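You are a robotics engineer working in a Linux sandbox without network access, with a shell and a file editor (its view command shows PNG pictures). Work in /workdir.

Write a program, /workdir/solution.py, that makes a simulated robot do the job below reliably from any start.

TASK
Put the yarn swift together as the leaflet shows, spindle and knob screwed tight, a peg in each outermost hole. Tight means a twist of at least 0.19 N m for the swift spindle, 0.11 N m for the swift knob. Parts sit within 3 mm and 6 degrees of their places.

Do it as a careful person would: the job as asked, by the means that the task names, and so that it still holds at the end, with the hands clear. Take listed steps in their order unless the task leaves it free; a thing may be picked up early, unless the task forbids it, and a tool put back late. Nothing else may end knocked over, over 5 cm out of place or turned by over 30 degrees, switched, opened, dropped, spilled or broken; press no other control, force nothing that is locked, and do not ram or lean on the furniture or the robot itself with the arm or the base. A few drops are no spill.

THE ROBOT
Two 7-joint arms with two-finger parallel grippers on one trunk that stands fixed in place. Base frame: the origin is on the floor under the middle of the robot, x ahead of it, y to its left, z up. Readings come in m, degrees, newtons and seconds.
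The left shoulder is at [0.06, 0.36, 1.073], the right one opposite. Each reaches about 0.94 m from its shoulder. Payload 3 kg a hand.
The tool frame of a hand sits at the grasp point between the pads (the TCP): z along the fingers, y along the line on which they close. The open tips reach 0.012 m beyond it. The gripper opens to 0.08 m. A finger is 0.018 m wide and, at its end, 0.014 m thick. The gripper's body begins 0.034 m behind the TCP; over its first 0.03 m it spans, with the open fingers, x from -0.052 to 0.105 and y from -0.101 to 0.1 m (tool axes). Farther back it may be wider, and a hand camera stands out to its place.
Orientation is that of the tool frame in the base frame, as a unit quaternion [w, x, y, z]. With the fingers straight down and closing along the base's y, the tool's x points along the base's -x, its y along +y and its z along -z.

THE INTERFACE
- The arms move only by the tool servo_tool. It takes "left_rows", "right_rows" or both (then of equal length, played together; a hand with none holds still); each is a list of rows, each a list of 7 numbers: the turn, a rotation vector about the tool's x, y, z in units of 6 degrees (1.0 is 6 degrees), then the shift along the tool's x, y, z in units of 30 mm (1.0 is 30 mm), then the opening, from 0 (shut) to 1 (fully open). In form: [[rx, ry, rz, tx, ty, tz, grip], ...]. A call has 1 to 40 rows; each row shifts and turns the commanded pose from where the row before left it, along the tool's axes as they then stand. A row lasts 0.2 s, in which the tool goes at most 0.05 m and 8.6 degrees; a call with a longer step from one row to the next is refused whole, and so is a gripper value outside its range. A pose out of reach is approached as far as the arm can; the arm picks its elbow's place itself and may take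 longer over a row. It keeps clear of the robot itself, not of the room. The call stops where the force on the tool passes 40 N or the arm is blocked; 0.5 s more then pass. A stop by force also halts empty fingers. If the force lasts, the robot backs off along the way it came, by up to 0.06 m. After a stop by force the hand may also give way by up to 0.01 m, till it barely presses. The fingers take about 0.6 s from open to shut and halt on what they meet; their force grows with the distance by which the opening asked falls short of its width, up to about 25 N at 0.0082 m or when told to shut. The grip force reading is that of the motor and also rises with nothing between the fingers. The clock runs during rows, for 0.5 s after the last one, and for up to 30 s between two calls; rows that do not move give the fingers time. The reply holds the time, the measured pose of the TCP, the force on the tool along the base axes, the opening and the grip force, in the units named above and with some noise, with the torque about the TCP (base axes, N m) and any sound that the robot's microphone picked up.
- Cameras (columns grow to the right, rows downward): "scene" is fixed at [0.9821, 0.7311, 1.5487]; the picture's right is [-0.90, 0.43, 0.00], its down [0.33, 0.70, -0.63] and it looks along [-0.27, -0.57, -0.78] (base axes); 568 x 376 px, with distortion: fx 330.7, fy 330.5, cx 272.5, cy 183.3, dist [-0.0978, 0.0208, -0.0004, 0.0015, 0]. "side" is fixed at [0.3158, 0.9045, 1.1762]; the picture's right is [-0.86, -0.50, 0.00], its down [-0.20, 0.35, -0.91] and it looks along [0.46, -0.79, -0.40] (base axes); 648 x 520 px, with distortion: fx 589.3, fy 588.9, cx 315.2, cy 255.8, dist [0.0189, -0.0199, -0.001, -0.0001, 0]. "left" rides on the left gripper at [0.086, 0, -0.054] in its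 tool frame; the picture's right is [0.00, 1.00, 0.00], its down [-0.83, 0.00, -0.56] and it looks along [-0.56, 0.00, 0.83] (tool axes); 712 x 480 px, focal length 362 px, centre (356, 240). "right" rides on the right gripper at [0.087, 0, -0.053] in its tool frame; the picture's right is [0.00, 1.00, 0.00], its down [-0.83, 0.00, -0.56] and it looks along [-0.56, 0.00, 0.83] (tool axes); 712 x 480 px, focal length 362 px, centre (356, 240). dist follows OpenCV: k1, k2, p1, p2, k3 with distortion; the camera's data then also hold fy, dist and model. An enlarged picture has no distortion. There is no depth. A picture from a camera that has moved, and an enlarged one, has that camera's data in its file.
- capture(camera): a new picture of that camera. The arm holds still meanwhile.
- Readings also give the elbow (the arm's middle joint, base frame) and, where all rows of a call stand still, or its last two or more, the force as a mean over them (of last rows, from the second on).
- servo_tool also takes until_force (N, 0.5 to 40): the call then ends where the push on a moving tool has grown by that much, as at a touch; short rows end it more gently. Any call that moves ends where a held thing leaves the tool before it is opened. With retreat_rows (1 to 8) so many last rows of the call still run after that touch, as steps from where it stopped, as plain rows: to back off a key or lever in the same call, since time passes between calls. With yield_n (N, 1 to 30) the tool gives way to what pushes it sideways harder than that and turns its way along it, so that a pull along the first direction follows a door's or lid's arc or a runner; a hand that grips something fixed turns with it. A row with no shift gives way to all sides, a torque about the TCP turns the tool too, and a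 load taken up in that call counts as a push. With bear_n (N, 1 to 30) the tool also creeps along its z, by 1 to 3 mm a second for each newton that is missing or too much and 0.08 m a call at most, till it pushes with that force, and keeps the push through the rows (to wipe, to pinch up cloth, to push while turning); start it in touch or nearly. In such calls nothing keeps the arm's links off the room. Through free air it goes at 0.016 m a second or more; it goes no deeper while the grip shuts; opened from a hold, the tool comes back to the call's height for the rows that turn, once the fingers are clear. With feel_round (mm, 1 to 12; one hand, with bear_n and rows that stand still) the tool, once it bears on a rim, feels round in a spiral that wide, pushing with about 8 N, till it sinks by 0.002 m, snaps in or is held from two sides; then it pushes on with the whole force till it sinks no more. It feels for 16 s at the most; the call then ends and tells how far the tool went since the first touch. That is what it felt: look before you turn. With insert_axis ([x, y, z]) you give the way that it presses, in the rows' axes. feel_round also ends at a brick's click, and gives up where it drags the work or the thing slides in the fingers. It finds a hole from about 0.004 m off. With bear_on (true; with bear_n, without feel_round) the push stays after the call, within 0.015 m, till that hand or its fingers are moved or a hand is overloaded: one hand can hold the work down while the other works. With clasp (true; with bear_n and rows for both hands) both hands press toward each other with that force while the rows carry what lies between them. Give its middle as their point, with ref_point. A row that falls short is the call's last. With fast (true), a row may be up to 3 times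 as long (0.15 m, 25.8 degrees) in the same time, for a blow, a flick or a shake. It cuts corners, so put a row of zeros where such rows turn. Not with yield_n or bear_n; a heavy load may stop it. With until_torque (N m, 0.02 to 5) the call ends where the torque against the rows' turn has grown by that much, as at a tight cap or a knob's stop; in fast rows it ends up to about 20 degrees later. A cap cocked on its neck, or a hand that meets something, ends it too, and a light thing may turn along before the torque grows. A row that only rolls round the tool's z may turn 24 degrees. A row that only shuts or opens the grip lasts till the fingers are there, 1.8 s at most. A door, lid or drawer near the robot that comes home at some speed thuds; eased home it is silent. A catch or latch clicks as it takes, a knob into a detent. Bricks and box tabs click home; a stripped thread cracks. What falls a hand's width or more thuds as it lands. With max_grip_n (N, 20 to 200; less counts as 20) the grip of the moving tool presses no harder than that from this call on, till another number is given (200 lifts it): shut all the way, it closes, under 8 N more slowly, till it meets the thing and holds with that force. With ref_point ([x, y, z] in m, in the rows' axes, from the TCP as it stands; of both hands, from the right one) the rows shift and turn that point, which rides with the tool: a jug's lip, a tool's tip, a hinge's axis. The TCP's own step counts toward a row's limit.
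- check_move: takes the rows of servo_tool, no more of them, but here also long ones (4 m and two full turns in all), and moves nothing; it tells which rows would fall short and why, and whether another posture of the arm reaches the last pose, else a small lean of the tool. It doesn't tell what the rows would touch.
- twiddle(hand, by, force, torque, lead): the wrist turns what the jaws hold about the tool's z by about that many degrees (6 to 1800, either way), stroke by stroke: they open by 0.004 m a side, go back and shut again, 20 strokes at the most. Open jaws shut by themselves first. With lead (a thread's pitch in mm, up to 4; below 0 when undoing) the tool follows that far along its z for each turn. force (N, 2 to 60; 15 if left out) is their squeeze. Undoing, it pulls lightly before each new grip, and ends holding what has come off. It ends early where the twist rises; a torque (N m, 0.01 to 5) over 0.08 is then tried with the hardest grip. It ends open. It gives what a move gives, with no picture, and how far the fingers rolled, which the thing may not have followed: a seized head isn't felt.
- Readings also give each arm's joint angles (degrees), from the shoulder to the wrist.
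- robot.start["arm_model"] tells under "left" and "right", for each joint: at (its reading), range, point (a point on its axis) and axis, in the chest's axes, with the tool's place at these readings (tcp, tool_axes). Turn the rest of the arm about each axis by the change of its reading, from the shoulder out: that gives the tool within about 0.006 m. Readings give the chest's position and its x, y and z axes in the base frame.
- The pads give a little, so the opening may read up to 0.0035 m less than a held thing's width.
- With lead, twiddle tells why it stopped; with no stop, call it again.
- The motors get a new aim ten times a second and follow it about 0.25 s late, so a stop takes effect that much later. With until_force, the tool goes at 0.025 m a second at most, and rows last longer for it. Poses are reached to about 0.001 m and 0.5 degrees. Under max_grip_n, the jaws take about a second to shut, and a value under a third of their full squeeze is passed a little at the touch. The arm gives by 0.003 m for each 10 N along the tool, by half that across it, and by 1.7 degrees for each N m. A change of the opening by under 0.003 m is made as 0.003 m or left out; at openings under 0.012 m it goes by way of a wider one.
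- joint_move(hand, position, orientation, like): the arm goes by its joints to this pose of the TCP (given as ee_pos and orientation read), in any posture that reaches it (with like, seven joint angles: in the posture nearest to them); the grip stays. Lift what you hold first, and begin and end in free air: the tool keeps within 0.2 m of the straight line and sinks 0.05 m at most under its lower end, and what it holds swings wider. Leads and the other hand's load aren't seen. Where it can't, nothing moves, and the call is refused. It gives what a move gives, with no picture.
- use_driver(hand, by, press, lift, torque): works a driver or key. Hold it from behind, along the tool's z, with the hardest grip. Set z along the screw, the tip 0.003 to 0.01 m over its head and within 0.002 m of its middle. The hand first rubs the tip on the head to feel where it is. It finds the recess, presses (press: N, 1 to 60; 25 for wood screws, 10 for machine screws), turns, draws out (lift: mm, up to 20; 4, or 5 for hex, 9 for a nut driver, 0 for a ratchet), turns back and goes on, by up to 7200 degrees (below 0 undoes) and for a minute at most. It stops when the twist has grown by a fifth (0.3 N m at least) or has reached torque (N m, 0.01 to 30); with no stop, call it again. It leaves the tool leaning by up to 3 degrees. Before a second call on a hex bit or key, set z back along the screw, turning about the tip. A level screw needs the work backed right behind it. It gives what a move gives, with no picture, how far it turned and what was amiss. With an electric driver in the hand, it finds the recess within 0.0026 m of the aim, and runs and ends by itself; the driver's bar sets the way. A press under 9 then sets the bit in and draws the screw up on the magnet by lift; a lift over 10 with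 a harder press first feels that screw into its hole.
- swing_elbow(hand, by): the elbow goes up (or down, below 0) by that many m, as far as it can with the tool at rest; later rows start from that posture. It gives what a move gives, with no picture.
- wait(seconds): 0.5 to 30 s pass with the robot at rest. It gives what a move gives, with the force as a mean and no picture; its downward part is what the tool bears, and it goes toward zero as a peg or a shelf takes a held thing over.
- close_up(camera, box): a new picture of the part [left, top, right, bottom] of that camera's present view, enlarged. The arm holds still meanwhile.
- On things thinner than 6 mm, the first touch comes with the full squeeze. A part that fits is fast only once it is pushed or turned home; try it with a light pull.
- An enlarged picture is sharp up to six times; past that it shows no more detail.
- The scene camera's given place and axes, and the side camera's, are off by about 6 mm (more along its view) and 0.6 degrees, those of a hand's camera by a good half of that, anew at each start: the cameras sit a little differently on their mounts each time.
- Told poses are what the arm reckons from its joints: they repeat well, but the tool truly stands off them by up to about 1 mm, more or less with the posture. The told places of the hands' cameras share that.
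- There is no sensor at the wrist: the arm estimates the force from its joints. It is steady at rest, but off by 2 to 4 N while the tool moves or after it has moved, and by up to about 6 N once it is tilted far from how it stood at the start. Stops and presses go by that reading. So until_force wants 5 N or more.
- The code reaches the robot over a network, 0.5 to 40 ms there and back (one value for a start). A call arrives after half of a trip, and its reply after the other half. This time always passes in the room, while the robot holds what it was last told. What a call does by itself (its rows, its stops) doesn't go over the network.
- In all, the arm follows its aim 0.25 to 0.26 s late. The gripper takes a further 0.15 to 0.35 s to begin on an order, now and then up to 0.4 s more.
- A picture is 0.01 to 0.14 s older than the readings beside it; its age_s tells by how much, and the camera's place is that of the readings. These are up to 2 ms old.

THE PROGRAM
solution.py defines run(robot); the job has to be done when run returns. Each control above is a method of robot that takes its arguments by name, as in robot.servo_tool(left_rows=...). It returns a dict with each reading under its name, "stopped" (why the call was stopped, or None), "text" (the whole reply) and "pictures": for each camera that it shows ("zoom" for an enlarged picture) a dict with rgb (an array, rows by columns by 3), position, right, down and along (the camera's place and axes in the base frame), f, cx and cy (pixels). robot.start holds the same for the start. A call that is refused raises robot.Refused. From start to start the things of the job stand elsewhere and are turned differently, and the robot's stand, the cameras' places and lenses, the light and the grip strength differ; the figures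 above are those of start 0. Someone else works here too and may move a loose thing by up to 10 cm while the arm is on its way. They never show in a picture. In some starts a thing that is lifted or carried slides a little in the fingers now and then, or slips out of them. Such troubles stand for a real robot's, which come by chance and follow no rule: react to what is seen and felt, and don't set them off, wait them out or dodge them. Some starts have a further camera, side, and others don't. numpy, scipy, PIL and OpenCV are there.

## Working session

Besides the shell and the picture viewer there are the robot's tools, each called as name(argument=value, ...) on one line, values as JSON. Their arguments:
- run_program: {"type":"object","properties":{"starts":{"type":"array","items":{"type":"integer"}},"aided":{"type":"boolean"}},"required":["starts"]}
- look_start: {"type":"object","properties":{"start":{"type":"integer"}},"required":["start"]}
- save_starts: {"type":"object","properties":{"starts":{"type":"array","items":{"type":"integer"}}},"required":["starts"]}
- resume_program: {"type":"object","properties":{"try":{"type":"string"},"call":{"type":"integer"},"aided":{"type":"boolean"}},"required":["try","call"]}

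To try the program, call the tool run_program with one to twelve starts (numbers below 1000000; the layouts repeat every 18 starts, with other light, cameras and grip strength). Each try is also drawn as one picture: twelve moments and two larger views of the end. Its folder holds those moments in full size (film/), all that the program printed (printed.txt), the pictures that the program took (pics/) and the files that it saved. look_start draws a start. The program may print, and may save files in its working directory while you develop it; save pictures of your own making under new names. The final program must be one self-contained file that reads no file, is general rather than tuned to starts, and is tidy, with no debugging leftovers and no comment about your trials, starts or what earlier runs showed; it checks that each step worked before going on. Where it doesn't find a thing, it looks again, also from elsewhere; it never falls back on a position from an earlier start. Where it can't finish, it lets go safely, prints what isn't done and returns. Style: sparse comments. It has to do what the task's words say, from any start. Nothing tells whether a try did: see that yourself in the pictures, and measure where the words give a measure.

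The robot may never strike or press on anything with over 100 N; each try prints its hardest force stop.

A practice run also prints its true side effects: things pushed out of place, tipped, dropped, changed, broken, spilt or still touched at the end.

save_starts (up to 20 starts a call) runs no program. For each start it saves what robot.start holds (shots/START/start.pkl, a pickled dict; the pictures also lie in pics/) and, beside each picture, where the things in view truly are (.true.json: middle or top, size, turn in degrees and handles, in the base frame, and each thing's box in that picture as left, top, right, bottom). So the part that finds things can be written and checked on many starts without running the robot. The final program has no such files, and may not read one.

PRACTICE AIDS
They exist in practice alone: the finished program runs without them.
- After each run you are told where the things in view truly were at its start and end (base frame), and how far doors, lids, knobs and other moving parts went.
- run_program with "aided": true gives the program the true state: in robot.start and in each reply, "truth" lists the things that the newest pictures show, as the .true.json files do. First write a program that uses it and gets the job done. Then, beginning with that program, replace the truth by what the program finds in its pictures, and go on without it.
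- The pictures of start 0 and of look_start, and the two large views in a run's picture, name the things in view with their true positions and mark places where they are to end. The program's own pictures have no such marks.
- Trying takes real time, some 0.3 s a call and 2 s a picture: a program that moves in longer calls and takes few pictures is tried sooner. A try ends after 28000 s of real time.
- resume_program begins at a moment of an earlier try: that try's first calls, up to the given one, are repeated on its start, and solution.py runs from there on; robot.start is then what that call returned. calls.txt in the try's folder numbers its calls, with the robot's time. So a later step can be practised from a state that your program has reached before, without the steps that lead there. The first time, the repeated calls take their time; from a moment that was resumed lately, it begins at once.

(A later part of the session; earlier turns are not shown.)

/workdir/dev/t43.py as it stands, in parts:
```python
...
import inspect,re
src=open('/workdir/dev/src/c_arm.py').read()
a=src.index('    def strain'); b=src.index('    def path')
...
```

run_program(starts=[41,20,39,43,45,47,48,52], aided=true)

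```text
start 41: the program ran to its end; ended at 1113 s after 735 calls; force stops 0; side effects: none; picture: runs/034_start41/film.png
truly, at the start (base frame, m): cross foot middle [0.755, -0.077, 0.74], turned 0.0 degrees; spacer ring middle [0.641, 0.153, 0.739], turned -96.0 degrees; lower arm middle [0.755, 0.418, 0.738], turned 0.0 degrees; upper arm middle [0.755, 0.493, 0.738], turned 0.0 degrees; yarn peg middle [0.695, -0.162, 0.774], turned -90.0 degrees; yarn peg middle [0.755, -0.162, 0.774], turned -90.0 degrees; yarn peg middle [0.815, -0.162, 0.774], turned -90.0 degrees; yarn peg middle [0.875, -0.162, 0.774], turned -90.0 degrees; swift spindle middle [0.586, -0.084, 0.74], turned 16.0 degrees; swift knob middle [0.579, -0.176, 0.74], turned 66.0 degrees; swift base middle [0.755, 0.168, 0.74], turned -90.0 degrees; swift board middle [0.755, 0.168, 0.73], turned -90.0 degrees
truly, at the end (base frame, m): cross foot middle [0.748, 0.17, 0.74], turned -32.0 degrees; spacer ring middle [0.748, 0.17, 0.775], turned 62.0 degrees; lower arm middle [0.748, 0.169, 0.794], turned -124.0 degrees; upper arm middle [0.748, 0.169, 0.794], turned 146.0 degrees; yarn peg middle [0.839, 0.301, 0.835], turned 73.0 degrees; yarn peg middle [0.882, 0.08, 0.834], turned 139.0 degrees; yarn peg middle [0.658, 0.037, 0.835], turned 55.0 degrees; yarn peg middle [0.615, 0.258, 0.836], turned -54.0 degrees; swift spindle middle [0.748, 0.17, 0.773], turned -13.0 degrees; swift knob middle [0.748, 0.17, 0.815], turned 124.0 degrees; napkin middle [0.854, 0.655, 0.739], its own corners [[0.776, 0.746, 0.725], [0.782, 0.582, 0.725], [0.928, 0.57, 0.736], [0.922, 0.715, 0.725]], 35% lying open; white bin middle [0.852, 0.655, 0.74], turned -90.0 degrees
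calls 735 pics 177 sim 1113.2 real 2096 cpu 122

start 20: the program ran to its end; ended at 1104 s after 717 calls; force stops 0; side effects: none; picture: runs/034_start20/film.png
truly, at the start (base frame, m): cross foot middle [0.755, -0.077, 0.74], turned 0.0 degrees; spacer ring middle [0.652, 0.151, 0.739], turned -95.0 degrees; lower arm middle [0.755, 0.418, 0.738], turned 0.0 degrees; upper arm middle [0.755, 0.493, 0.738], turned 0.0 degrees; yarn peg middle [0.695, -0.162, 0.774], turned -90.0 degrees; yarn peg middle [0.755, -0.162, 0.774], turned -90.0 degrees; yarn peg middle [0.815, -0.162, 0.774], turned -90.0 degrees; yarn peg middle [0.875, -0.162, 0.774], turned -90.0 degrees; swift spindle middle [0.711, -0.019, 0.74], turned -177.0 degrees; swift knob middle [0.591, -0.07, 0.74], turned -34.0 degrees; swift base middle [0.755, 0.168, 0.74], turned -90.0 degrees; swift board middle [0.755, 0.168, 0.73], turned -90.0 degrees
truly, at the end (base frame, m): cross foot middle [0.739, 0.172, 0.74], turned -12.0 degrees; spacer ring middle [0.739, 0.172, 0.775], turned 77.0 degrees; lower arm middle [0.74, 0.172, 0.794], turned -105.0 degrees; upper arm middle [0.74, 0.172, 0.794], turned 166.0 degrees; yarn peg middle [0.78, 0.327, 0.835], turned 95.0 degrees; yarn peg middle [0.896, 0.134, 0.834], turned 147.0 degrees; yarn peg middle [0.699, 0.017, 0.835], turned 55.0 degrees; yarn peg middle [0.584, 0.21, 0.836], turned -34.0 degrees; swift spindle middle [0.739, 0.172, 0.773], turned 14.0 degrees; swift knob middle [0.739, 0.172, 0.815], turned 54.0 degrees; napkin middle [0.854, 0.655, 0.739], its own corners [[0.776, 0.746, 0.725], [0.782, 0.582, 0.725], [0.928, 0.57, 0.736], [0.922, 0.715, 0.725]], 35% lying open; white bin middle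 [0.852, 0.655, 0.74], turned -90.0 degrees
Trying again: the foot is not down in its place.
calls 717 pics 173 sim 1104.4 real 2093 cpu 131

start 39: the program ran to its end; ended at 981 s after 670 calls; force stops 0; side effects: none; picture: runs/034_start39/film.png
truly, at the start (base frame, m): cross foot middle [0.755, -0.077, 0.74], turned 0.0 degrees; spacer ring middle [0.633, 0.176, 0.739], turned -6.0 degrees; lower arm middle [0.755, 0.418, 0.738], turned 0.0 degrees; upper arm middle [0.755, 0.493, 0.738], turned 0.0 degrees; yarn peg middle [0.695, -0.162, 0.774], turned -90.0 degrees; yarn peg middle [0.755, -0.162, 0.774], turned -90.0 degrees; yarn peg middle [0.815, -0.162, 0.774], turned -90.0 degrees; yarn peg middle [0.875, -0.162, 0.774], turned -90.0 degrees; swift spindle middle [0.716, -0.009, 0.74], turned -145.0 degrees; swift knob middle [0.603, 0.01, 0.74], turned -84.0 degrees; swift base middle [0.755, 0.168, 0.74], turned -90.0 degrees; swift board middle [0.755, 0.168, 0.73], turned -90.0 degrees
truly, at the end (base frame, m): cross foot middle [0.768, 0.171, 0.74], turned -10.0 degrees; spacer ring middle [0.768, 0.17, 0.775], turned 174.0 degrees; lower arm middle [0.769, 0.17, 0.794], turned -103.0 degrees; upper arm middle [0.769, 0.17, 0.794], turned 168.0 degrees; yarn peg middle [0.8, 0.327, 0.835], turned 92.0 degrees; yarn peg middle [0.926, 0.136, 0.834], turned 131.0 degrees; yarn peg middle [0.733, 0.014, 0.835], turned 57.0 degrees; yarn peg middle [0.613, 0.204, 0.836], turned -32.0 degrees; swift spindle middle [0.769, 0.171, 0.773], turned 19.0 degrees; swift knob middle [0.769, 0.171, 0.815], turned 10.0 degrees; napkin middle [0.854, 0.655, 0.739], its own corners [[0.776, 0.746, 0.725], [0.782, 0.582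, 0.725], [0.929, 0.57, 0.736], [0.922, 0.715, 0.725]], 35% lying open; white bin middle [0.852, 0.655, 0.74], turned -90.0 degrees
calls 670 pics 154 sim 981.3 real 1875 cpu 112

start 43: the program ran to its end; ended at 1001 s after 685 calls; force stops 0; side effects: none; picture: runs/034_start43/film.png
truly, at the start (base frame, m): cross foot middle [0.713, -0.068, 0.74], turned 172.0 degrees; spacer ring middle [0.555, 0.253, 0.738], turned -99.0 degrees; lower arm middle [0.755, 0.418, 0.738], turned 0.0 degrees; upper arm middle [0.755, 0.493, 0.738], turned 0.0 degrees; yarn peg middle [0.695, -0.162, 0.774], turned -90.0 degrees; yarn peg middle [0.755, -0.162, 0.774], turned -90.0 degrees; yarn peg middle [0.815, -0.162, 0.774], turned -90.0 degrees; yarn peg middle [0.875, -0.162, 0.774], turned -90.0 degrees; swift spindle middle [0.596, -0.137, 0.74], turned -121.0 degrees; swift knob middle [0.692, 0.016, 0.74], turned 59.0 degrees; swift base middle [0.755, 0.168, 0.74], turned -90.0 degrees; swift board middle [0.755, 0.168, 0.73], turned -90.0 degrees
truly, at the end (base frame, m): cross foot middle [0.769, 0.166, 0.74], turned 176.0 degrees; spacer ring middle [0.77, 0.166, 0.775], turned 125.0 degrees; lower arm middle [0.77, 0.166, 0.794], turned -94.0 degrees; upper arm middle [0.77, 0.166, 0.794], turned 175.0 degrees; yarn peg middle [0.782, 0.326, 0.835], turned 86.0 degrees; yarn peg middle [0.93, 0.151, 0.834], turned 156.0 degrees; yarn peg middle [0.758, 0.006, 0.835], turned 67.0 degrees; yarn peg middle [0.611, 0.181, 0.836], turned -26.0 degrees; swift spindle middle [0.77, 0.167, 0.773], turned 48.0 degrees; swift knob middle [0.77, 0.167, 0.815], turned 113.0 degrees; napkin middle [0.854, 0.655, 0.739], its own corners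 [[0.776, 0.746, 0.725], [0.782, 0.582, 0.725], [0.928, 0.57, 0.736], [0.922, 0.715, 0.725]], 35% lying open; white bin middle [0.852, 0.655, 0.74], turned -90.0 degrees
truly, parts that move: shipping carton back bottom flap turns from 90 (shut) to 0 (open) degrees: 0 at the start, 0 to 0 on the way, 0 at the end; shipping carton right bottom flap turns from 90 (shut) to 0 (open) degrees: -0 at the start, -0 to -0 on the way, -0 at the end
calls 685 pics 157 sim 1001.3 real 1860 cpu 121

start 45: the program ran to its end; ended at 1114 s after 766 calls; force stops 0; side effects: none; picture: runs/034_start45/film.png
truly, at the start (base frame, m): cross foot middle [0.755, -0.077, 0.74], turned 0.0 degrees; spacer ring middle [0.563, 0.318, 0.739], turned 97.0 degrees; lower arm middle [0.714, 0.43, 0.738], turned -177.0 degrees; upper arm middle [0.755, 0.493, 0.738], turned 0.0 degrees; yarn peg middle [0.695, -0.162, 0.774], turned -90.0 degrees; yarn peg middle [0.755, -0.162, 0.774], turned -90.0 degrees; yarn peg middle [0.815, -0.162, 0.774], turned -90.0 degrees; yarn peg middle [0.875, -0.162, 0.774], turned -90.0 degrees; swift spindle middle [0.583, -0.146, 0.74], turned -177.0 degrees; swift knob middle [0.595, -0.087, 0.74], turned -2.0 degrees; swift base middle [0.755, 0.168, 0.74], turned -90.0 degrees; swift board middle [0.755, 0.168, 0.73], turned -90.0 degrees
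truly, at the end (base frame, m): cross foot middle [0.76, 0.167, 0.74], turned -6.0 degrees; spacer ring middle [0.76, 0.167, 0.775], turned -99.0 degrees; lower arm middle [0.76, 0.167, 0.794], turned 82.0 degrees; upper arm middle [0.761, 0.167, 0.794], turned 172.0 degrees; yarn peg middle [0.782, 0.326, 0.835], turned 99.0 degrees; yarn peg middle [0.919, 0.144, 0.834], turned 136.0 degrees; yarn peg middle [0.738, 0.009, 0.835], turned 62.0 degrees; yarn peg middle [0.603, 0.19, 0.836], turned -29.0 degrees; swift spindle middle [0.76, 0.167, 0.773], turned 58.0 degrees; swift knob middle [0.76, 0.167, 0.815], turned 41.0 degrees; napkin middle [0.854, 0.655, 0.739], its own corners [[0.776, 0.746, 0.725], [0.782, 0.582, 0.725], [0.929, 0.57, 0.736], [0.922, 0.715, 0.725]], 35% lying open; white bin middle [0.852, 0.655, 0.74], turned -90.0 degrees
calls 766 pics 175 sim 1113.9 real 2119 cpu 140

start 47: the program ran to its end; ended at 1087 s after 762 calls; force stops 0; side effects: none; picture: runs/034_start47/film.png
truly, at the start (base frame, m): cross foot middle [0.755, -0.077, 0.74], turned 0.0 degrees; spacer ring middle [0.585, 0.162, 0.739], turned 104.0 degrees; lower arm middle [0.755, 0.418, 0.738], turned 0.0 degrees; upper arm middle [0.755, 0.493, 0.738], turned 0.0 degrees; yarn peg middle [0.695, -0.162, 0.774], turned -90.0 degrees; yarn peg middle [0.755, -0.162, 0.774], turned -90.0 degrees; yarn peg middle [0.815, -0.162, 0.774], turned -90.0 degrees; yarn peg middle [0.875, -0.162, 0.774], turned -90.0 degrees; swift spindle middle [0.602, -0.139, 0.74], turned -134.0 degrees; swift knob middle [0.667, 0.002, 0.74], turned 136.0 degrees; swift base middle [0.755, 0.168, 0.74], turned -90.0 degrees; swift board middle [0.755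, 0.168, 0.73], turned -90.0 degrees
truly, at the end (base frame, m): cross foot middle [0.762, 0.181, 0.74], turned -9.0 degrees; spacer ring middle [0.762, 0.181, 0.775], turned -94.0 degrees; lower arm middle [0.763, 0.181, 0.794], turned -100.0 degrees; upper arm middle [0.763, 0.181, 0.794], turned 169.0 degrees; yarn peg middle [0.791, 0.339, 0.835], turned 98.0 degrees; yarn peg middle [0.921, 0.151, 0.834], turned 151.0 degrees; yarn peg middle [0.734, 0.023, 0.835], turned 61.0 degrees; yarn peg middle [0.606, 0.212, 0.836], turned -32.0 degrees; swift spindle middle [0.763, 0.182, 0.773], turned 20.0 degrees; swift knob middle [0.763, 0.182, 0.815], turned 134.0 degrees; napkin middle [0.854, 0.655, 0.739], its own corners [[0.776, 0.746, 0.725], [0.782, 0.582, 0.725], [0.929, 0.57, 0.736], [0.922, 0.715, 0.725]], 35% lying open; white bin middle [0.852, 0.655, 0.74], turned -90.0 degrees
calls 762 pics 175 sim 1087.4 real 2108 cpu 144

start 48: the program ran to its end; ended at 1107 s after 683 calls; force stops 0; side effects: none; picture: runs/034_start48/film.png
truly, at the start (base frame, m): cross foot middle [0.828, -0.003, 0.74], turned 88.0 degrees; spacer ring middle [0.626, 0.22, 0.739], turned -93.0 degrees; lower arm middle [0.755, 0.418, 0.738], turned 0.0 degrees; upper arm middle [0.755, 0.493, 0.738], turned 0.0 degrees; yarn peg middle [0.695, -0.162, 0.774], turned -90.0 degrees; yarn peg middle [0.755, -0.162, 0.774], turned -90.0 degrees; yarn peg middle [0.815, -0.162, 0.774], turned -90.0 degrees; yarn peg middle [0.875, -0.162, 0.774], turned -90.0 degrees; swift spindle middle [0.591, -0.143, 0.74], turned 31.0 degrees; swift knob middle [0.587, -0.069, 0.74], turned -89.0 degrees; swift base middle [0.755, 0.168, 0.74],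 turned -90.0 degrees; swift board middle [0.755, 0.168, 0.73], turned -90.0 degrees
truly, at the end (base frame, m): cross foot middle [0.752, 0.172, 0.74], turned -1.0 degrees; spacer ring middle [0.752, 0.172, 0.775], turned 77.0 degrees; lower arm middle [0.752, 0.172, 0.794], turned 87.0 degrees; upper arm middle [0.752, 0.172, 0.794], turned 178.0 degrees; yarn peg middle [0.762, 0.332, 0.835], turned 88.0 degrees; yarn peg middle [0.916, 0.163, 0.834], turned 161.0 degrees; yarn peg middle [0.744, 0.012, 0.835], turned 65.0 degrees; yarn peg middle [0.593, 0.177, 0.836], turned -21.0 degrees; swift spindle middle [0.752, 0.172, 0.773], turned 30.0 degrees; swift knob middle [0.752, 0.172, 0.815], turned -34.0 degrees; napkin middle [0.854, 0.655, 0.739], its own corners [[0.776, 0.746, 0.725], [0.782, 0.582, 0.725], [0.928, 0.57, 0.736], [0.922, 0.715, 0.725]], 35% lying open; white bin middle [0.852, 0.655, 0.74], turned -90.0 degrees
truly, parts that move: shipping carton back bottom flap turns from 90 (shut) to 0 (open) degrees: 0 at the start, 0 to 0 on the way, 0 at the end; shipping carton right bottom flap turns from 90 (shut) to 0 (open) degrees: -0 at the start, -0 to -0 on the way, -0 at the end
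calls 683 pics 156 sim 1107.1 real 2057 cpu 165

start 52: the program ran to its end; ended at 975 s after 651 calls; force stops 0; side effects: none; picture: runs/034_start52/film.png
truly, at the start (base frame, m): cross foot middle [0.704, -0.086, 0.74], turned -8.0 degrees; spacer ring middle [0.685, 0.124, 0.739], turned 81.0 degrees; lower arm middle [0.755, 0.418, 0.738], turned 0.0 degrees; upper arm middle [0.855, 0.481, 0.738], turned 5.0 degrees; yarn peg middle [0.695, -0.162, 0.774], turned -90.0 degrees; yarn peg middle [0.755, -0.162, 0.774], turned -90.0 degrees; yarn peg middle [0.815, -0.162, 0.774], turned -90.0 degrees; yarn peg middle [0.875, -0.162, 0.774], turned -90.0 degrees; swift spindle middle [0.635, -0.162, 0.767], turned -90.0 degrees; swift knob middle [0.635, -0.002, 0.74], turned -90.0 degrees; swift base middle [0.755, 0.168, 0.74], turned -90.0 degrees; swift board middle [0.755, 0.168, 0.73], turned -90.0 degrees
truly, at the end (base frame, m): cross foot middle [0.767, 0.168, 0.74], turned -22.0 degrees; spacer ring middle [0.768, 0.167, 0.775], turned -129.0 degrees; lower arm middle [0.768, 0.167, 0.794], turned -115.0 degrees; upper arm middle [0.768, 0.167, 0.794], turned 156.0 degrees; yarn peg middle [0.835, 0.312, 0.835], turned 83.0 degrees; yarn peg middle [0.914, 0.102, 0.835], turned 137.0 degrees; yarn peg middle [0.701, 0.022, 0.835], turned 45.0 degrees; yarn peg middle [0.622, 0.232, 0.835], turned -44.0 degrees; swift spindle middle [0.768, 0.168, 0.773], turned 131.0 degrees; swift knob middle [0.768, 0.168, 0.815], turned 152.0 degrees; napkin middle [0.854, 0.655, 0.739], its own corners [[0.776, 0.746, 0.725], [0.782, 0.582, 0.725], [0.929, 0.57, 0.736], [0.922, 0.715, 0.725]], 35% lying open; white bin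 middle [0.852, 0.655, 0.74], turned -90.0 degrees
calls 651 pics 151 sim 975.3 real 1791 cpu 113
```

```bash
cd /workdir; cat dev/strokes.sh; sh dev/strokes.sh 034_start41 034_start52 034_start20| cut -c1-200 | head -120
```

```text
for r in "$@"; do echo "== $r"; grep "^>> screw\|^>> tighten\|^== twist_on\|^== gauge.*\(spindle\|knob\)\|^>> step\|^== refit base" /workdir/runs/$r/trace.txt | sed -E 's/ +/ /g; s/\[ /[/g' | awk '/^>> screw/{s=1; printf "\nSCREW: "} /^>> tighten/{printf "\nTIGHTEN: "} /^>> step/{s=0} /^== refit base/{match($0,/ h[-0-9.]+/); b=substr($0,RSTART+2,RLENGTH-2)} s&&/twist_on/{match($0,/-> \([^)]*\)/); printf "%s ", substr($0,RSTART+3,RLENGTH-3)} s&&/gauge/{match($0,/ h[-0-9.]+/); h=substr($0,RSTART+2,RLENGTH-2); match($0,/-> [-0-9.e]+/); printf "[%.1f f%.0f b%.0f] ", substr($0,RSTART+3,RLENGTH-3)*1000,(h-b+720)%30,b}'; echo; done
== 034_start41

SCREW: (254.9 -0.04) [3.9 f21 b90] (255.4 -0.02) [3.4 f8 b89] (255.3 -0.15) [2.7 f22 b89] (255.2 -0.08) [1.8 f7 b89] (254.7 -0.09) [1.2 f22 b89] (255.1 0.16) [0.4 f8 b89] (254.9 -0.12) [-0.0 f24 b88] 
TIGHTEN: [-0.0 f26 b86] (44.18 0.11) [0.0 f14 b85] [-0.0 f14 b85] (44.17 0.05) [-0.1 f13 b76] [0.1 f13 b76] (45.06 0.01) [-0.0 f5 b76] [0.0 f5 b76] (44.54 0.33) [-0.1 f4 b74] 
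SCREW: (255.1 -0.03) [5.5 f6 b74] (254.9 0.08) [5.0 f21 b74] (255 -0.06) [4.1 f6 b74] (254.8 -0.05) [3.4 f22 b74] (255.1 0.04) [0.3 f7 b74] (254.6 0.02) [2.1 f22 b74] (255 0.09) [1.3 f7 b74] (254.8 0.
== 034_start52

SCREW: (255 0.12) [4.0 f30 b90] (255 -0.2) [3.4 f15 b90] (254.9 -0.03) [2.6 f0 b89] (254.6 -0.08) [1.8 f17 b89] (255.3 -0.19) [1.1 f3 b89] (255.2 -0.1) [0.4 f18 b89] (254.9 0.11) [-0.1 f3 b89] (19.19 
TIGHTEN: [0.1 f8 b89] (44.16 0.48) [-0.1 f25 b86] [0.1 f25 b86] (44.47 0.47) [0.3 f24 b85] 
SCREW: (255.2 -0.21) [5.4 f30 b85] (255.1 0.16) [4.8 f14 b85] (255.4 0) [3.5 f29 b85] (255.3 -0.25) [3.4 f13 b85] (254.9 0.08) [2.0 f28 b85] (255.1 0.14) [2.0 f13 b85] (255 0.09) [0.6 f28 b85] (62.07 
== 034_start20

SCREW: (254.9 0.02) [4.0 f19 b90] (255.2 0.07) [3.6 f6 b90] (255.3 0.04) [2.7 f22 b90] (255 0.07) [2.0 f8 b89] (255.2 0.04) [1.3 f24 b88] (255.1 0.1) [0.6 f9 b88] (255.3 0.16) [0.1 f26 b89] (255.2 0.0
TIGHTEN: [0.1 f0 b87] (44.3 0.32) [0.3 f18 b87] [0.2 f18 b87] (44.5 0.15) [0.1 f17 b81] 
SCREW: (255.1 -0.04) [5.6 f12 b80] (254.9 0.06) [4.9 f27 b80] (254.9 0) [4.5 f12 b80] (255.2 -0.07) [3.5 f27 b80] (255.1 -0.08) [3.0 f12 b80] (255 0.1) [2.1 f27 b80] (254.8 -0.06) [1.6 f12 b80] (255.1
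```

```bash
cd /workdir; grep -E '^(>>|!!|== (route|hindr|locate|gauge|refit_load))' runs/034_start20/trace.txt | cut -c1-190 | head -70
```

```text
>> let_go [0 t0] 
>> survey [0 t0] 
>> step [18 t25.9] 
== route  foot[755.3 -77.2 740.2] h-0.1 l0.0 err[ 0.3 -0.2  0.2]  -> left c26.1 grip[-110.     0.     5.5] t0 roll-0 seat=False  cpu0.7
== route  foot[755.3 -77.2 740.2] h-0.1 l0.0 err[ 0.3 -0.2  0.2]  -> left c15.1 grip[-110.     0.     5.5] t0 roll-0 seat=False  cpu1.0
== route  foot[755.3 -77.2 740.2] h-0.1 l0.0 err[ 0.3 -0.2  0.2]  -> right c14.7 grip[70.   0.   5.5] t34 roll180 seat=True  cpu0.3
== route  foot[755.3 -77.2 740.2] h-0.1 l0.0 err[ 0.3 -0.2  0.2]  -> left c14.9 grip[-110.     0.     5.5] t0 roll-0 seat=False  cpu1.4
== route  foot[755.3 -77.2 740.2] h-0.1 l0.0 err[ 0.3 -0.2  0.2]  -> left c26.1 grip[-110.     0.     5.5] t0 roll-0 seat=False  cpu0.7
== route  foot[755.3 -77.2 740.2] h-0.1 l0.0 err[ 0.3 -0.2  0.2]  -> left c15.7 grip[-110.     0.     5.5] t0 roll-0 seat=False  cpu0.8
== route  foot[755.3 -77.2 740.2] h-0.1 l0.0 err[ 0.3 -0.2  0.2]  -> left cinf grip[-37.1   0.    7.2] t-34 roll-0 seat=True  cpu0.7
== route  foot[755.3 -77.2 740.2] h-0.1 l0.0 err[ 0.3 -0.2  0.2]  -> left cinf grip[-37.1   0.    7.2] t-34 roll-0 seat=True  cpu0.7
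== route  foot[755.3 -77.2 740.2] h-0.1 l0.0 err[ 0.3 -0.2  0.2]  -> left cinf grip[-37.1   0.    7.2] t-34 roll-0 seat=True  cpu0.7
== route  foot[755.3 -77.2 740.2] h-0.1 l0.0 err[ 0.3 -0.2  0.2]  -> left c4.8 grip[70.   0.   5.5] t0 roll-180 seat=True  cpu0.3
== hindrance  foot[755.3 -77.2 740.2] h-0.1 l0.0 err[ 0.3 -0.2  0.2]  -> peg[ 695.7 -161.8  774.1] h-0.0 l0.4 err[0.7 0.2 0.1]  cpu8.2
>> fetch [18 t25.9]  peg[ 695.7 -161.8  774.1] h-0.0 l0.4 err[0.7 0.2 0.1]  True
== route  peg[ 695.7 -161.8  774.1] h-0.0 l0.4 err[0.7 0.2 0.1]  True -> right c11.2 grip[ 0.  0. 20.] t0 roll30 seat=False  cpu0.4
== locate peg[ 695.4 -162.3  773. ] h-0.0 l0.1 err[ 0.4 -0.3 -1. ] 0.95
== route  peg[ 695.4 -162.3  773. ] h-0.0 l0.1 err[ 0.4 -0.3 -1. ]  True -> right c10.1 grip[ 0.  0. 20.] t0 roll30 seat=False  cpu0.4
>> lay_down [26 t59.0]  right<peg[ 695.7 -162.7  797.5] h29.7 l0.1 err[ 0.7 -0.7 -1.5]> 
== refit_load base[755.3 167.9 740. ] h90.0 l0.0 err[ 0.3 -0.1  0. ] spin0.0 right<peg[ 636.7 -161.5  814.1] h30.1 l0.1 err[ 1.7 -0.5 -0.9]>  -> 0.9854 held[-1.3  0.   0.3][-0.  -0.3  0. ] c
>> step [34 t76.9] 
== route  foot[755.3 -77.2 740.2] h-0.1 l0.0 err[ 0.3 -0.2  0.2]  -> left c5.5 grip[70.   0.   5.5] t0 roll-180 seat=True  cpu0.4
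== hindrance  foot[755.3 -77.2 740.2] h-0.1 l0.0 err[ 0.3 -0.2  0.2]  -> ring[652.1 151.2 739.6] h-0.0 l0.0 err[0.1 0.2 0.6]  cpu0.4
>> fetch [34 t76.9]  ring[652.1 151.2 739.6] h-0.0 l0.0 err[0.1 0.2 0.6]  True
== route  ring[652.1 151.2 739.6] h-0.0 l0.0 err[0.1 0.2 0.6]  True -> left c10.5 grip[-0.  0.  7.] t0 roll0 seat=False  cpu0.9
== locate ring[652.4 151.2 739.1] h-0.0 l0.0 err[0.4 0.2 0.1] 0.95
== route  ring[652.4 151.2 739.1] h-0.0 l0.0 err[0.4 0.2 0.1]  True -> left c9.5 grip[-0.  0.  7.] t0 roll0 seat=False  cpu1.0
>> lay_down [43 t93.7]  left<ring[652.2 151.5 764.2] h0.1 l0.2 err[0.2 0.5 0.2]> 
== refit_load base[755.3 167.9 740. ] h90.0 l0.0 err[ 0.3 -0.1  0. ] spin0.0 left<ring[606.3  68.  779.2] h0.0 l0.3 err[0.3 0.  0.2]>  -> 0.974 held[-0.   0.  -0.8][-0.  -0.4 -0. ] cpu0.2
>> step [50 t102.3] 
== route  foot[755.3 -77.2 740.2] h-0.1 l0.0 err[ 0.3 -0.2  0.2]  -> left c4.8 grip[70.   0.   5.5] t0 roll-180 seat=True  cpu0.3
== hindrance  foot[755.3 -77.2 740.2] h-0.1 l0.0 err[ 0.3 -0.2  0.2]  ->   cpu0.6
>> fetch [50 t102.3]  foot[755.3 -77.2 740.2] h-0.1 l0.0 err[ 0.3 -0.2  0.2] 
== route  foot[755.3 -77.2 740.2] h-0.1 l0.0 err[ 0.3 -0.2  0.2]  False -> left c4.8 grip[70.   0.   5.5] t0 roll-180 seat=True  cpu0.3
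== locate foot[753.9 -77.3 740.4] h-0.0 l0.0 err[-1.1 -0.3  0.4] 0.91
== route  foot[753.9 -77.3 740.4] h-0.0 l0.0 err[-1.1 -0.3  0.4]  False -> left c3.8 grip[70.   0.   5.5] t0 roll-180 seat=True  cpu0.4
>> mate [58 t116.3]  left<foot[753.8 -76.1 764.8] h179.8 l0.4 err[-1.2 -0.1  0.8]> 
== refit_load base[755.3 167.9 740. ] h90.0 l0.0 err[ 0.3 -0.1  0. ] spin0.0 left<foot[754.7 217.  784.9] h-179.7 l0.7 err[-0.3  0.  -0.1]>  -> 0.8811 held[0.2 0.1 0.8][-0.1 -0.7 -0. ] cpu0.
== refit_load base[753.6 167.5 740.3] h89.9 l0.0 err[-1.4 -0.5  0.3] spin0.0 left<foot[753.6 167.4 770.7] h180.0 l0.3 err[-0.4  0.4 -0.3]>  -> 0.8807 held[0.3 0.1 0.9][-0.2 -0.5 -0.1] cpu0.2
== refit_load base[753.6 167.5 740.3] h89.9 l0.0 err[-0.4 -0.5  0.3] spin0.0 left<foot[754.  167.8 740.4] h179.9 l0.0 err[-0.  -0.2  0.4]>  -> 0.8833 held[0.8 0.1 0.9][-0.2 -0.8 -0. ] cpu0.3
== gauge  left foot[752.4 167.5 740.5] h179.9 l0.1 err[-1.6 -0.5  0.5] -> 0.002297  cpu0.5
!! step: the foot is not down in its place
>> let_go [76 t136.6] 
>> survey [78 t139.8] 
>> step [96 t169.0] 
>> step [96 t169.0] 
== route  spindle[711.1 -18.7 740.4] h-31.1 l101.7 err[0.1 0.3 0.4]  -> right c4.1 grip[ -2.    0.  -15.3] t-102 roll146 seat=True  cpu0.2
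== hindrance  spindle[711.1 -18.7 740.4] h-31.1 l101.7 err[0.1 0.3 0.4]  ->   cpu0.2
>> fetch [96 t169.0]  spindle[711.1 -18.7 740.4] h-31.1 l101.7 err[0.1 0.3 0.4] 
== route  spindle[711.1 -18.7 740.4] h-31.1 l101.7 err[0.1 0.3 0.4]  False -> right c4.1 grip[ -2.    0.  -15.3] t-102 roll146 seat=True  cpu0.1
== locate spindle[709.8 -20.5 739.4] h-51.8 l102.1 err[-1.2 -1.5 -0.6] 0.73
== route  spindle[709.8 -20.5 739.4] h-51.8 l102.1 err[-1.2 -1.5 -0.6]  False -> right c3.1 grip[ -2.    0.  -15.3] t-102 roll146 seat=True  cpu0.2
>> hand_over [104 t181.2]  right c3.1 grip[ -2.    0.  -15.3] t-102 roll146 seat=True
== refit_load base[754.9 167.5 740. ] h89.9 l0.0 err[ 0.9 -0.5  0. ] spin0.0 right<spindle[636.7  87.2 867.5] h98.2 l60.2 err[ 0.7 -0.8 -0.5]>  -> 0.8551 held[ 0.2 -0.2  0.3][-4.   0.   1.7]
>> mate [118 t205.8]  left<spindle[635.6  86.6 867.2] h98.7 l60.2 err[ 0.6 -0.4  0.2]> 
== refit_load base[754.9 167.5 740. ] h89.9 l0.0 err[ 0.9 -0.5  0. ] spin0.0 left<spindle[754.9 167.5 815. ] h64.1 l0.1 err[-0.1  0.5  0. ]>  -> 0.9502 held[ 0.2  0.  -1.5][ 0.   0.1 -4.3] c
== refit_load base[754.2 168.4 740.2] h89.9 l0.3 err[0.2 0.4 0.2] spin0.0 left<spindle[754.6 167.6 797.3] h64.0 l0.6 err[0.6 0.6 0.3]>  -> 0.9364 held[ 0.2  0.  -1.6][ 0.1  0.1 -4.3] cpu0.4
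== refit_load base[753.8 168.  740.5] h90.0 l0.2 err[0.8 0.  0.5] spin0.0 left<spindle[753.4 168.2 777.9] h64.2 l0.2 err[0.4 0.2 0.9]>  -> 0.9631 held[ 0.3  0.1 -1.6][ 0.2  0.2 -4.4] cpu0.3
>> screw [135 t224.9]  left<spindle[753.4 168.2 777.9] h64.2 l0.2 err[0.4 0.2 0.9]> spindle[753.4 168.2 777.9] h64.2 l0.2 err[0.4 0.2 0.9] 
== gauge  left spindle[753.  168.5 777.2] h-100.8 l0.2 err[0.  0.5 0.2] 10 -> 0.003957  cpu0.9
== gauge  left spindle[752.6 168.1 776.3] h6.2 l0.2 err[-0.4  1.1  0.3] 10 -> 0.003552  cpu0.8
== gauge  left spindle[752.4 169.4 775.5] h111.2 l0.0 err[-0.6  0.4  0.5] 10 -> 0.002703  cpu0.9
== gauge  left spindle[751.4 169.9 774.9] h-143.5 l0.1 err[-0.6  0.9 -0.1] 10 -> 0.002031  cpu1.0
== gauge  left spindle[750.8 170.2 774.2] h-38.0 l0.2 err[-0.2  0.2  0.2] 10 -> 0.001333  cpu0.8
== gauge  left spindle[751.  170.5 773.7] h67.2 l0.0 err[-0.   0.5  0.7] 10 -> 0.0006128  cpu0.9
== gauge  left spindle[751.2 171.  773. ] h174.8 l0.1 err[-0.8  1.  -0. ] 10 -> 8.618e-05  cpu1.0
== gauge  left spindle[751.4 172.3 772.9] h-62.5 l0.1 err[-0.6  1.3 -0.1] 10 -> -0.0001313  cpu1.0
== gauge  left spindle[750.8 172.4 772.9] h-92.7 l0.1 err[-0.2  0.4 -0.1] 10 -> -0.0001278  cpu0.8
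>> tighten [228 t395.5]  spindle[750.8 172.4 772.9] h-92.7 l0.1 err[-0.2  0.4 -0.1]
== gauge  left spindle[750.5 172.  773.3] h-92.7 l0.1 err[-0.5 -0.   0.3] -> 7.764e-05  cpu0.8
```

View /workdir/runs/034_start41/film.png

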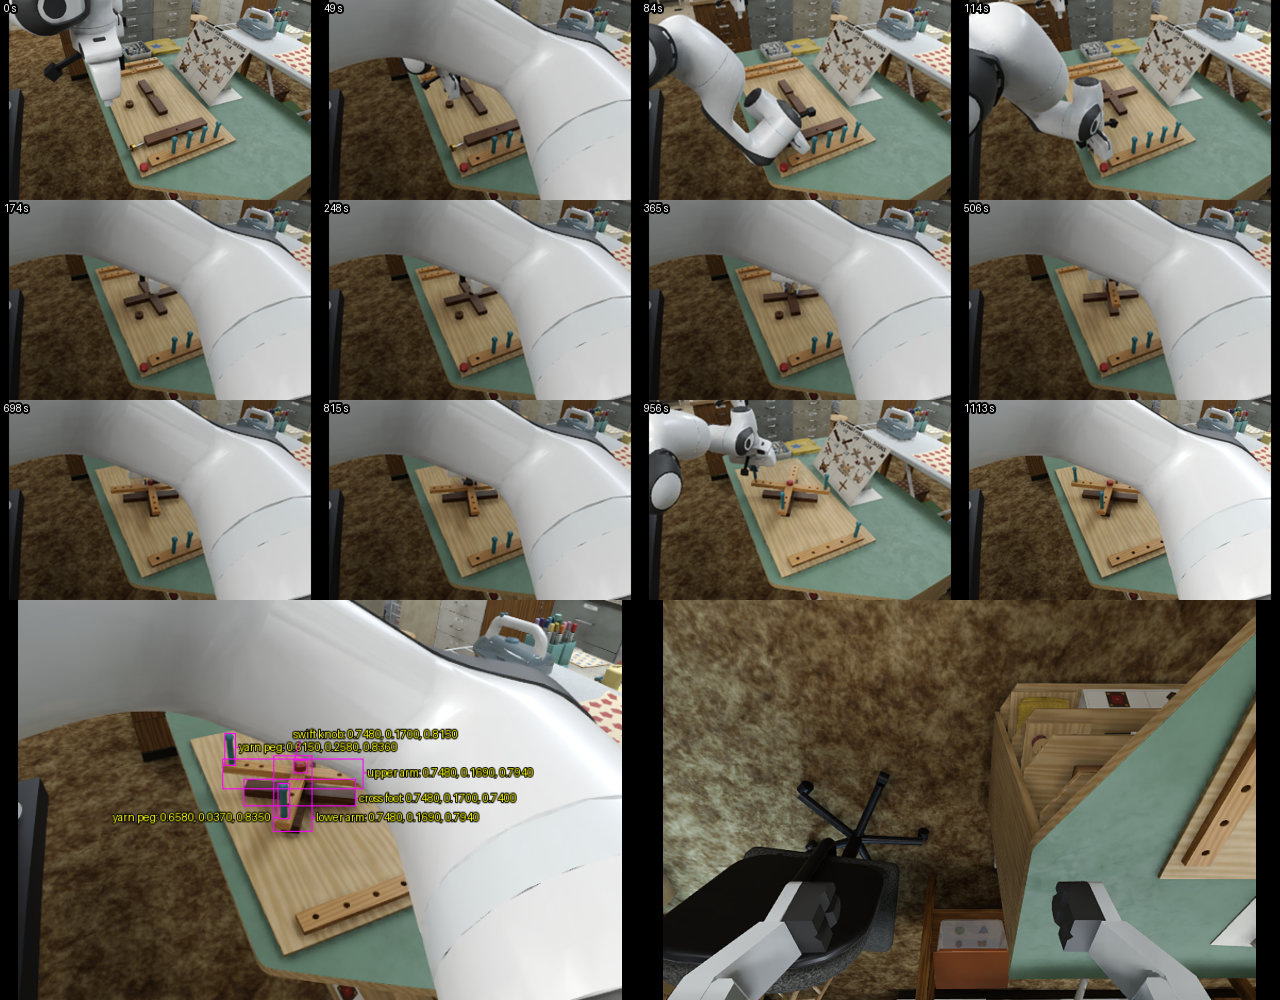

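```bash
cd /workdir; cat dev/mates.py | head -30; python3 dev/mates.py 034_start41 034_start20 034_start39 034_start43 034_start45 034_start47 034_start48 034_start52 | cut -c1-220 | tail -90
```

```text
import sys,re
for run in sys.argv[1:]:
    o=[]; cur=None
    for l in open(f'/workdir/runs/{run}/trace.txt'):
        if l.startswith('>>') or l.startswith('!!'):
            if cur: o.append(f'{cur[0][:5]}:{cur[1]/3:.3g}' + ('!' if l.startswith('!!') else '')); cur=None
            m=re.match(r'>> mate \[.*?\] +\w+<([a-z ]+)\[',l)
            if m: cur=[m[1],0]
        elif cur and l.startswith('== refit_load'): cur[1]+=1
    print(run,*o)
034_start41 foot:1 spind:1 ring:2 lower:2 upper:2 knob:1 peg:1 peg:1 peg:1 peg:1
034_start20 foot:1! spind:1 ring:2 lower:1 upper:2 knob:1 peg:1 peg:2 peg:1 peg:1
034_start39 foot:2 spind:1 ring:1 lower:1 upper:1 knob:1 peg:1 peg:1 peg:1 peg:1
034_start43 foot:1 spind:1 ring:1 lower:1 upper:1 knob:1 peg:1 peg:1 peg:1 peg:1
034_start45 foot:2 spind:1 ring:1 lower:1 upper:1 knob:1 peg:1 peg:1 peg:1 peg:1
034_start47 foot:1 spind:1 ring:1 lower:1 upper:1 knob:1 peg:1 peg:1 peg:1 peg:1
034_start48 foot:1 spind:1 ring:1 lower:1 upper:1 knob:1 peg:1 peg:1 peg:1 peg:1
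034_start52 foot:1 spind:1 ring:1 lower:1 upper:1 knob:1 peg:1 peg:1 peg:1 peg:1
```

```bash
cd /workdir; cp -r dev/src dev/src_034; awk 'length>120{print FILENAME":"FNR": "length": "$0}' dev/src/*.py | sed 's#dev/src/##' | cut -c1-200; python3 -m pyflakes --version 2>&1 | head -1
```

```text
a_geom.py:132: 126:             self.corners = np.vstack([np.column_stack([r * np.cos(a), r * np.sin(a), z + 0 * a]) for r, z, _ in self.profile])
a_geom.py:155: 124:         return np.vstack([self.points, np.repeat(start, count, 0) + steps * place[:, None]]), np.vstack([self.steps, steps])
a_geom.py:206: 121:     'spindle': turned((2, -38.4), (3, -37.3), (3, -21.9), (13, -20.9), (13, -8.9), (3.95, -7.9), (3.95, 30.2), (3, 31.3),
a_geom.py:210: 127:     'peg': turned((4, -45), (5, -44), (5, -31.7), (7, -31.7), (7, 29.1), (9.92, 35.2), (9.92, 40.2), (6.2, 45), creases=False),
a_geom.py:213: 136:     'pads': Shape([span(0, 0, 0, 0, 99, 99)], [line(np.multiply(a, (1, s, 1)), np.multiply(b, (1, s, 1))) for s in (-1, 1) for a, b in (
b_see.py:170: 124:             u, v = (np.clip(trials[i:i + 3000] @ slope[:, k].T.astype(np.float32) + (pixels[:, k] + 0.5).astype(np.float32),
b_see2.py:107: 135:     score = share(fit(Body([part], (3, 3, 2, 9, 9, 9) if lying else (3, 3, 2, steady, steady, facets), pivot(part)), views, others)[1])
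b_see2.py:144: 122:     image *= np.clip(1 - stray(board, board.p + np.stack(np.broadcast_arrays(ticks, ticks[:, None], 0), -1)) / 0.25, 0, 1)
b_see2.py:145: 127:     return [(p, a) for strength, p, a in rectangles(image, board.p, 2.5 * MM, size, 0.015, headings, count) if strength > 0.12]
b_see2.py:168: 126:         search(Body(trials[:1], (9,) * 6, trials[0].T), views, others, (45, 2, 0, 0, 0, 0) if level else (45, 18, 0, 0, 0, 2))
b_see2.py:188: 123:     return [np.eye(4)] + around([28], 45) + (around([90], 20)[:9] if kind == 'ring' else around([90], 30) + [turn(X, 180)])
b_see2.py:196: 124:         heights = [rest_height(kind, poses[0] if level else R) + level - (TOP - TABLE) * low for R, low in zip(poses, sunk)]
b_see2.py:197: 124:         trials = [Part(kind, flat(*(spot - carry(R, COLOURS[kind][1].mean(0))[:2]), z) @ R) for R, z in zip(poses, heights)]
c_arm.py:80: 124:         cost = 3 * (np.maximum(0, 1 - slack / [20, 20, 20, 30, 20, 20, 15]) ** 2 + np.maximum(0, 1 - slack / 4) ** 2).sum(1)
c_arm.py:92: 124:         n = int(max(1, np.ceil(norm(b[:3, 3] - a[:3, 3]) / stride), np.ceil((abs(change[0]) + norm(change[1:])) / degrees)))
d_plan.py:65: 121:     + [Grip(29.7, s * 3.5, 5.5 * np.sign(90 - tilt), s * tilt, 4.5) for s in (-1, 1) for tilt in (35, 55, 90, 125, 145)],
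d_plan.py:68: 129:        for z, tilt, back in ((14, 54, 10), (-8, 54, 11), (14, 72, 7.5), (14, 90, 7), (-15, 90, 7), (14, 105, 7.5), (14, 120, 10))
d_plan.py:86: 121:         upright = flat(*T[:3, 3], np.degrees(np.arctan2(up[1], up[0]))) @ turn(Y, tilt) if tilt > 7 else shift(*T[:3, 3])
e_scene.py:122: 131:         return [T for T in holes if all(norm(T[:2, 3] - p.p[:2]) > 0.02 or p.p[2] > T[2, 3] + 0.02 for p in self.parts(self.rack))]
e_scene.py:127: 139:         turns = {'ring': [np.eye(4)], 'knob': [np.eye(4)] + [turn(Z, a) @ turn(Y, 90) for a in range(0, 360, 45)] * int(lean(part.T) > 60)}
e_scene.py:130: 134:         spots = [carry(self.board.T, np.array([x, y, 0])) for x in np.arange(-0.15, 0.11, 0.05) for y in np.arange(-0.25, 0.31, 0.05)]
e_scene.py:190: 123:                 score = agreement(part, *refine(Body([part], (1.5, 0.3, 1.5, 0.7, 2, 0.7 + facets), frame), views, others))
e_scene.py:207: 129:                         if level == 0 or on_edge(part.kind, T) or gaps(T[None], part.shape.bulk, bulk(self.parts()))[0] < 4 * MM:
f_job.py:62: 129:             for stop in (flat(0.61 + dx, y0 + dy, 1.06) @ turn(Y, 4 + 140 * dx), flat(0.73 - dx, y1 + dy, 1.02, -90 * arm.sign)):
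f_job.py:128: 123:         """A loose part that keeps the hand off this one, lies where it is to go, or couldn't be taken once it is there."""
f_job.py:140: 125:         ghosts = bulk({'foot': scene.ghosts('foot'), 'lower arm': scene.ghosts('lower arm', 'upper arm')}.get(part.kind, []))
f_job.py:184: 135:             if gaps(way, bulk(swift), bulk(scene.parts(*swift))).min() > MM and abs(scene.base.p[1] + slide[1] - scene.home[1]) < 0.21:
f_job.py:189: 132:                 cost = min(scene.reach(part, scene.obstacles(part)), crowding) + 30 * norm(slide) + 5 * bool(degrees or slide.any())
f_job.py:203: 123:             aims, heights = [(part.p + k * part.T[:3, 0], -part.T[:3, 2]) for k in (-0.08, -0.04, 0.04, 0.08)], heights[1:]
f_job.py:213: 122:             room = gaps(np.array([shift(*d * way) @ part.T for d in (0, 0.015, 0.03, 0.045)]), part.shape.bulk, obstacles)
f_job.py:269: 122:         places = np.vstack([alike(part.kind, T) for T in [part.lay] + scene.sockets(part.kind) + scene.free_places(part)])
f_job.py:332: 124:         beside = 0.05 * np.sign(place[:3, 1] @ (arm.pivots[0] - place[:3, 3])) * (part.kind in BARS)  # a bar hides its seat
f_job.py:389: 122:         Such a stop backs off a little, so the last stroke is a short one that goes through and fails to turn the part."""
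f_job.py:396: 121:             axis = arm.T[:3, 3] + arm.T[:3, 0] * (((part.p if arm.load else scene.base.p) - arm.T[:3, 3]) @ arm.T[:3, 0])
f_job.py:420: 133:                 scene.costs(arm, about(part.p, turn(Z, -a)) @ starts, COLLAR_GRIP.open, scene.obstacles(part)) for a in (0, 22, 45)))
f_job.py:426: 131:             start = flat(*scene.seat_of(part)[:3, 3], wrap(heading(part.T) - heading(seat), 30)) @ shift(*-seat[:3, 3]) @ starts[i]
f_job.py:448: 123:         starts, opening = np.array([T @ grip.T for b in bars for T in alike(b.kind, b.T) for grip in grips]), grips[0].open
f_job.py:456: 124:             scene.costs(arm, T @ starts, opening, scene.obstacles(*moving)) for T in way(degrees)[::5] + way(degrees)[-1:]))
f_job.py:476: 126:                     options.append((self.route(peg, self.scene.seats('peg')).cost + abs(degrees) / 18, abs(degrees), degrees))
f_job.py:583: 121:         print('Not done:', ', '.join(part.kind for part in job.scene.loose) or 'turning the rotor in line with the feet')
python3.13: No module named pyflakes
```

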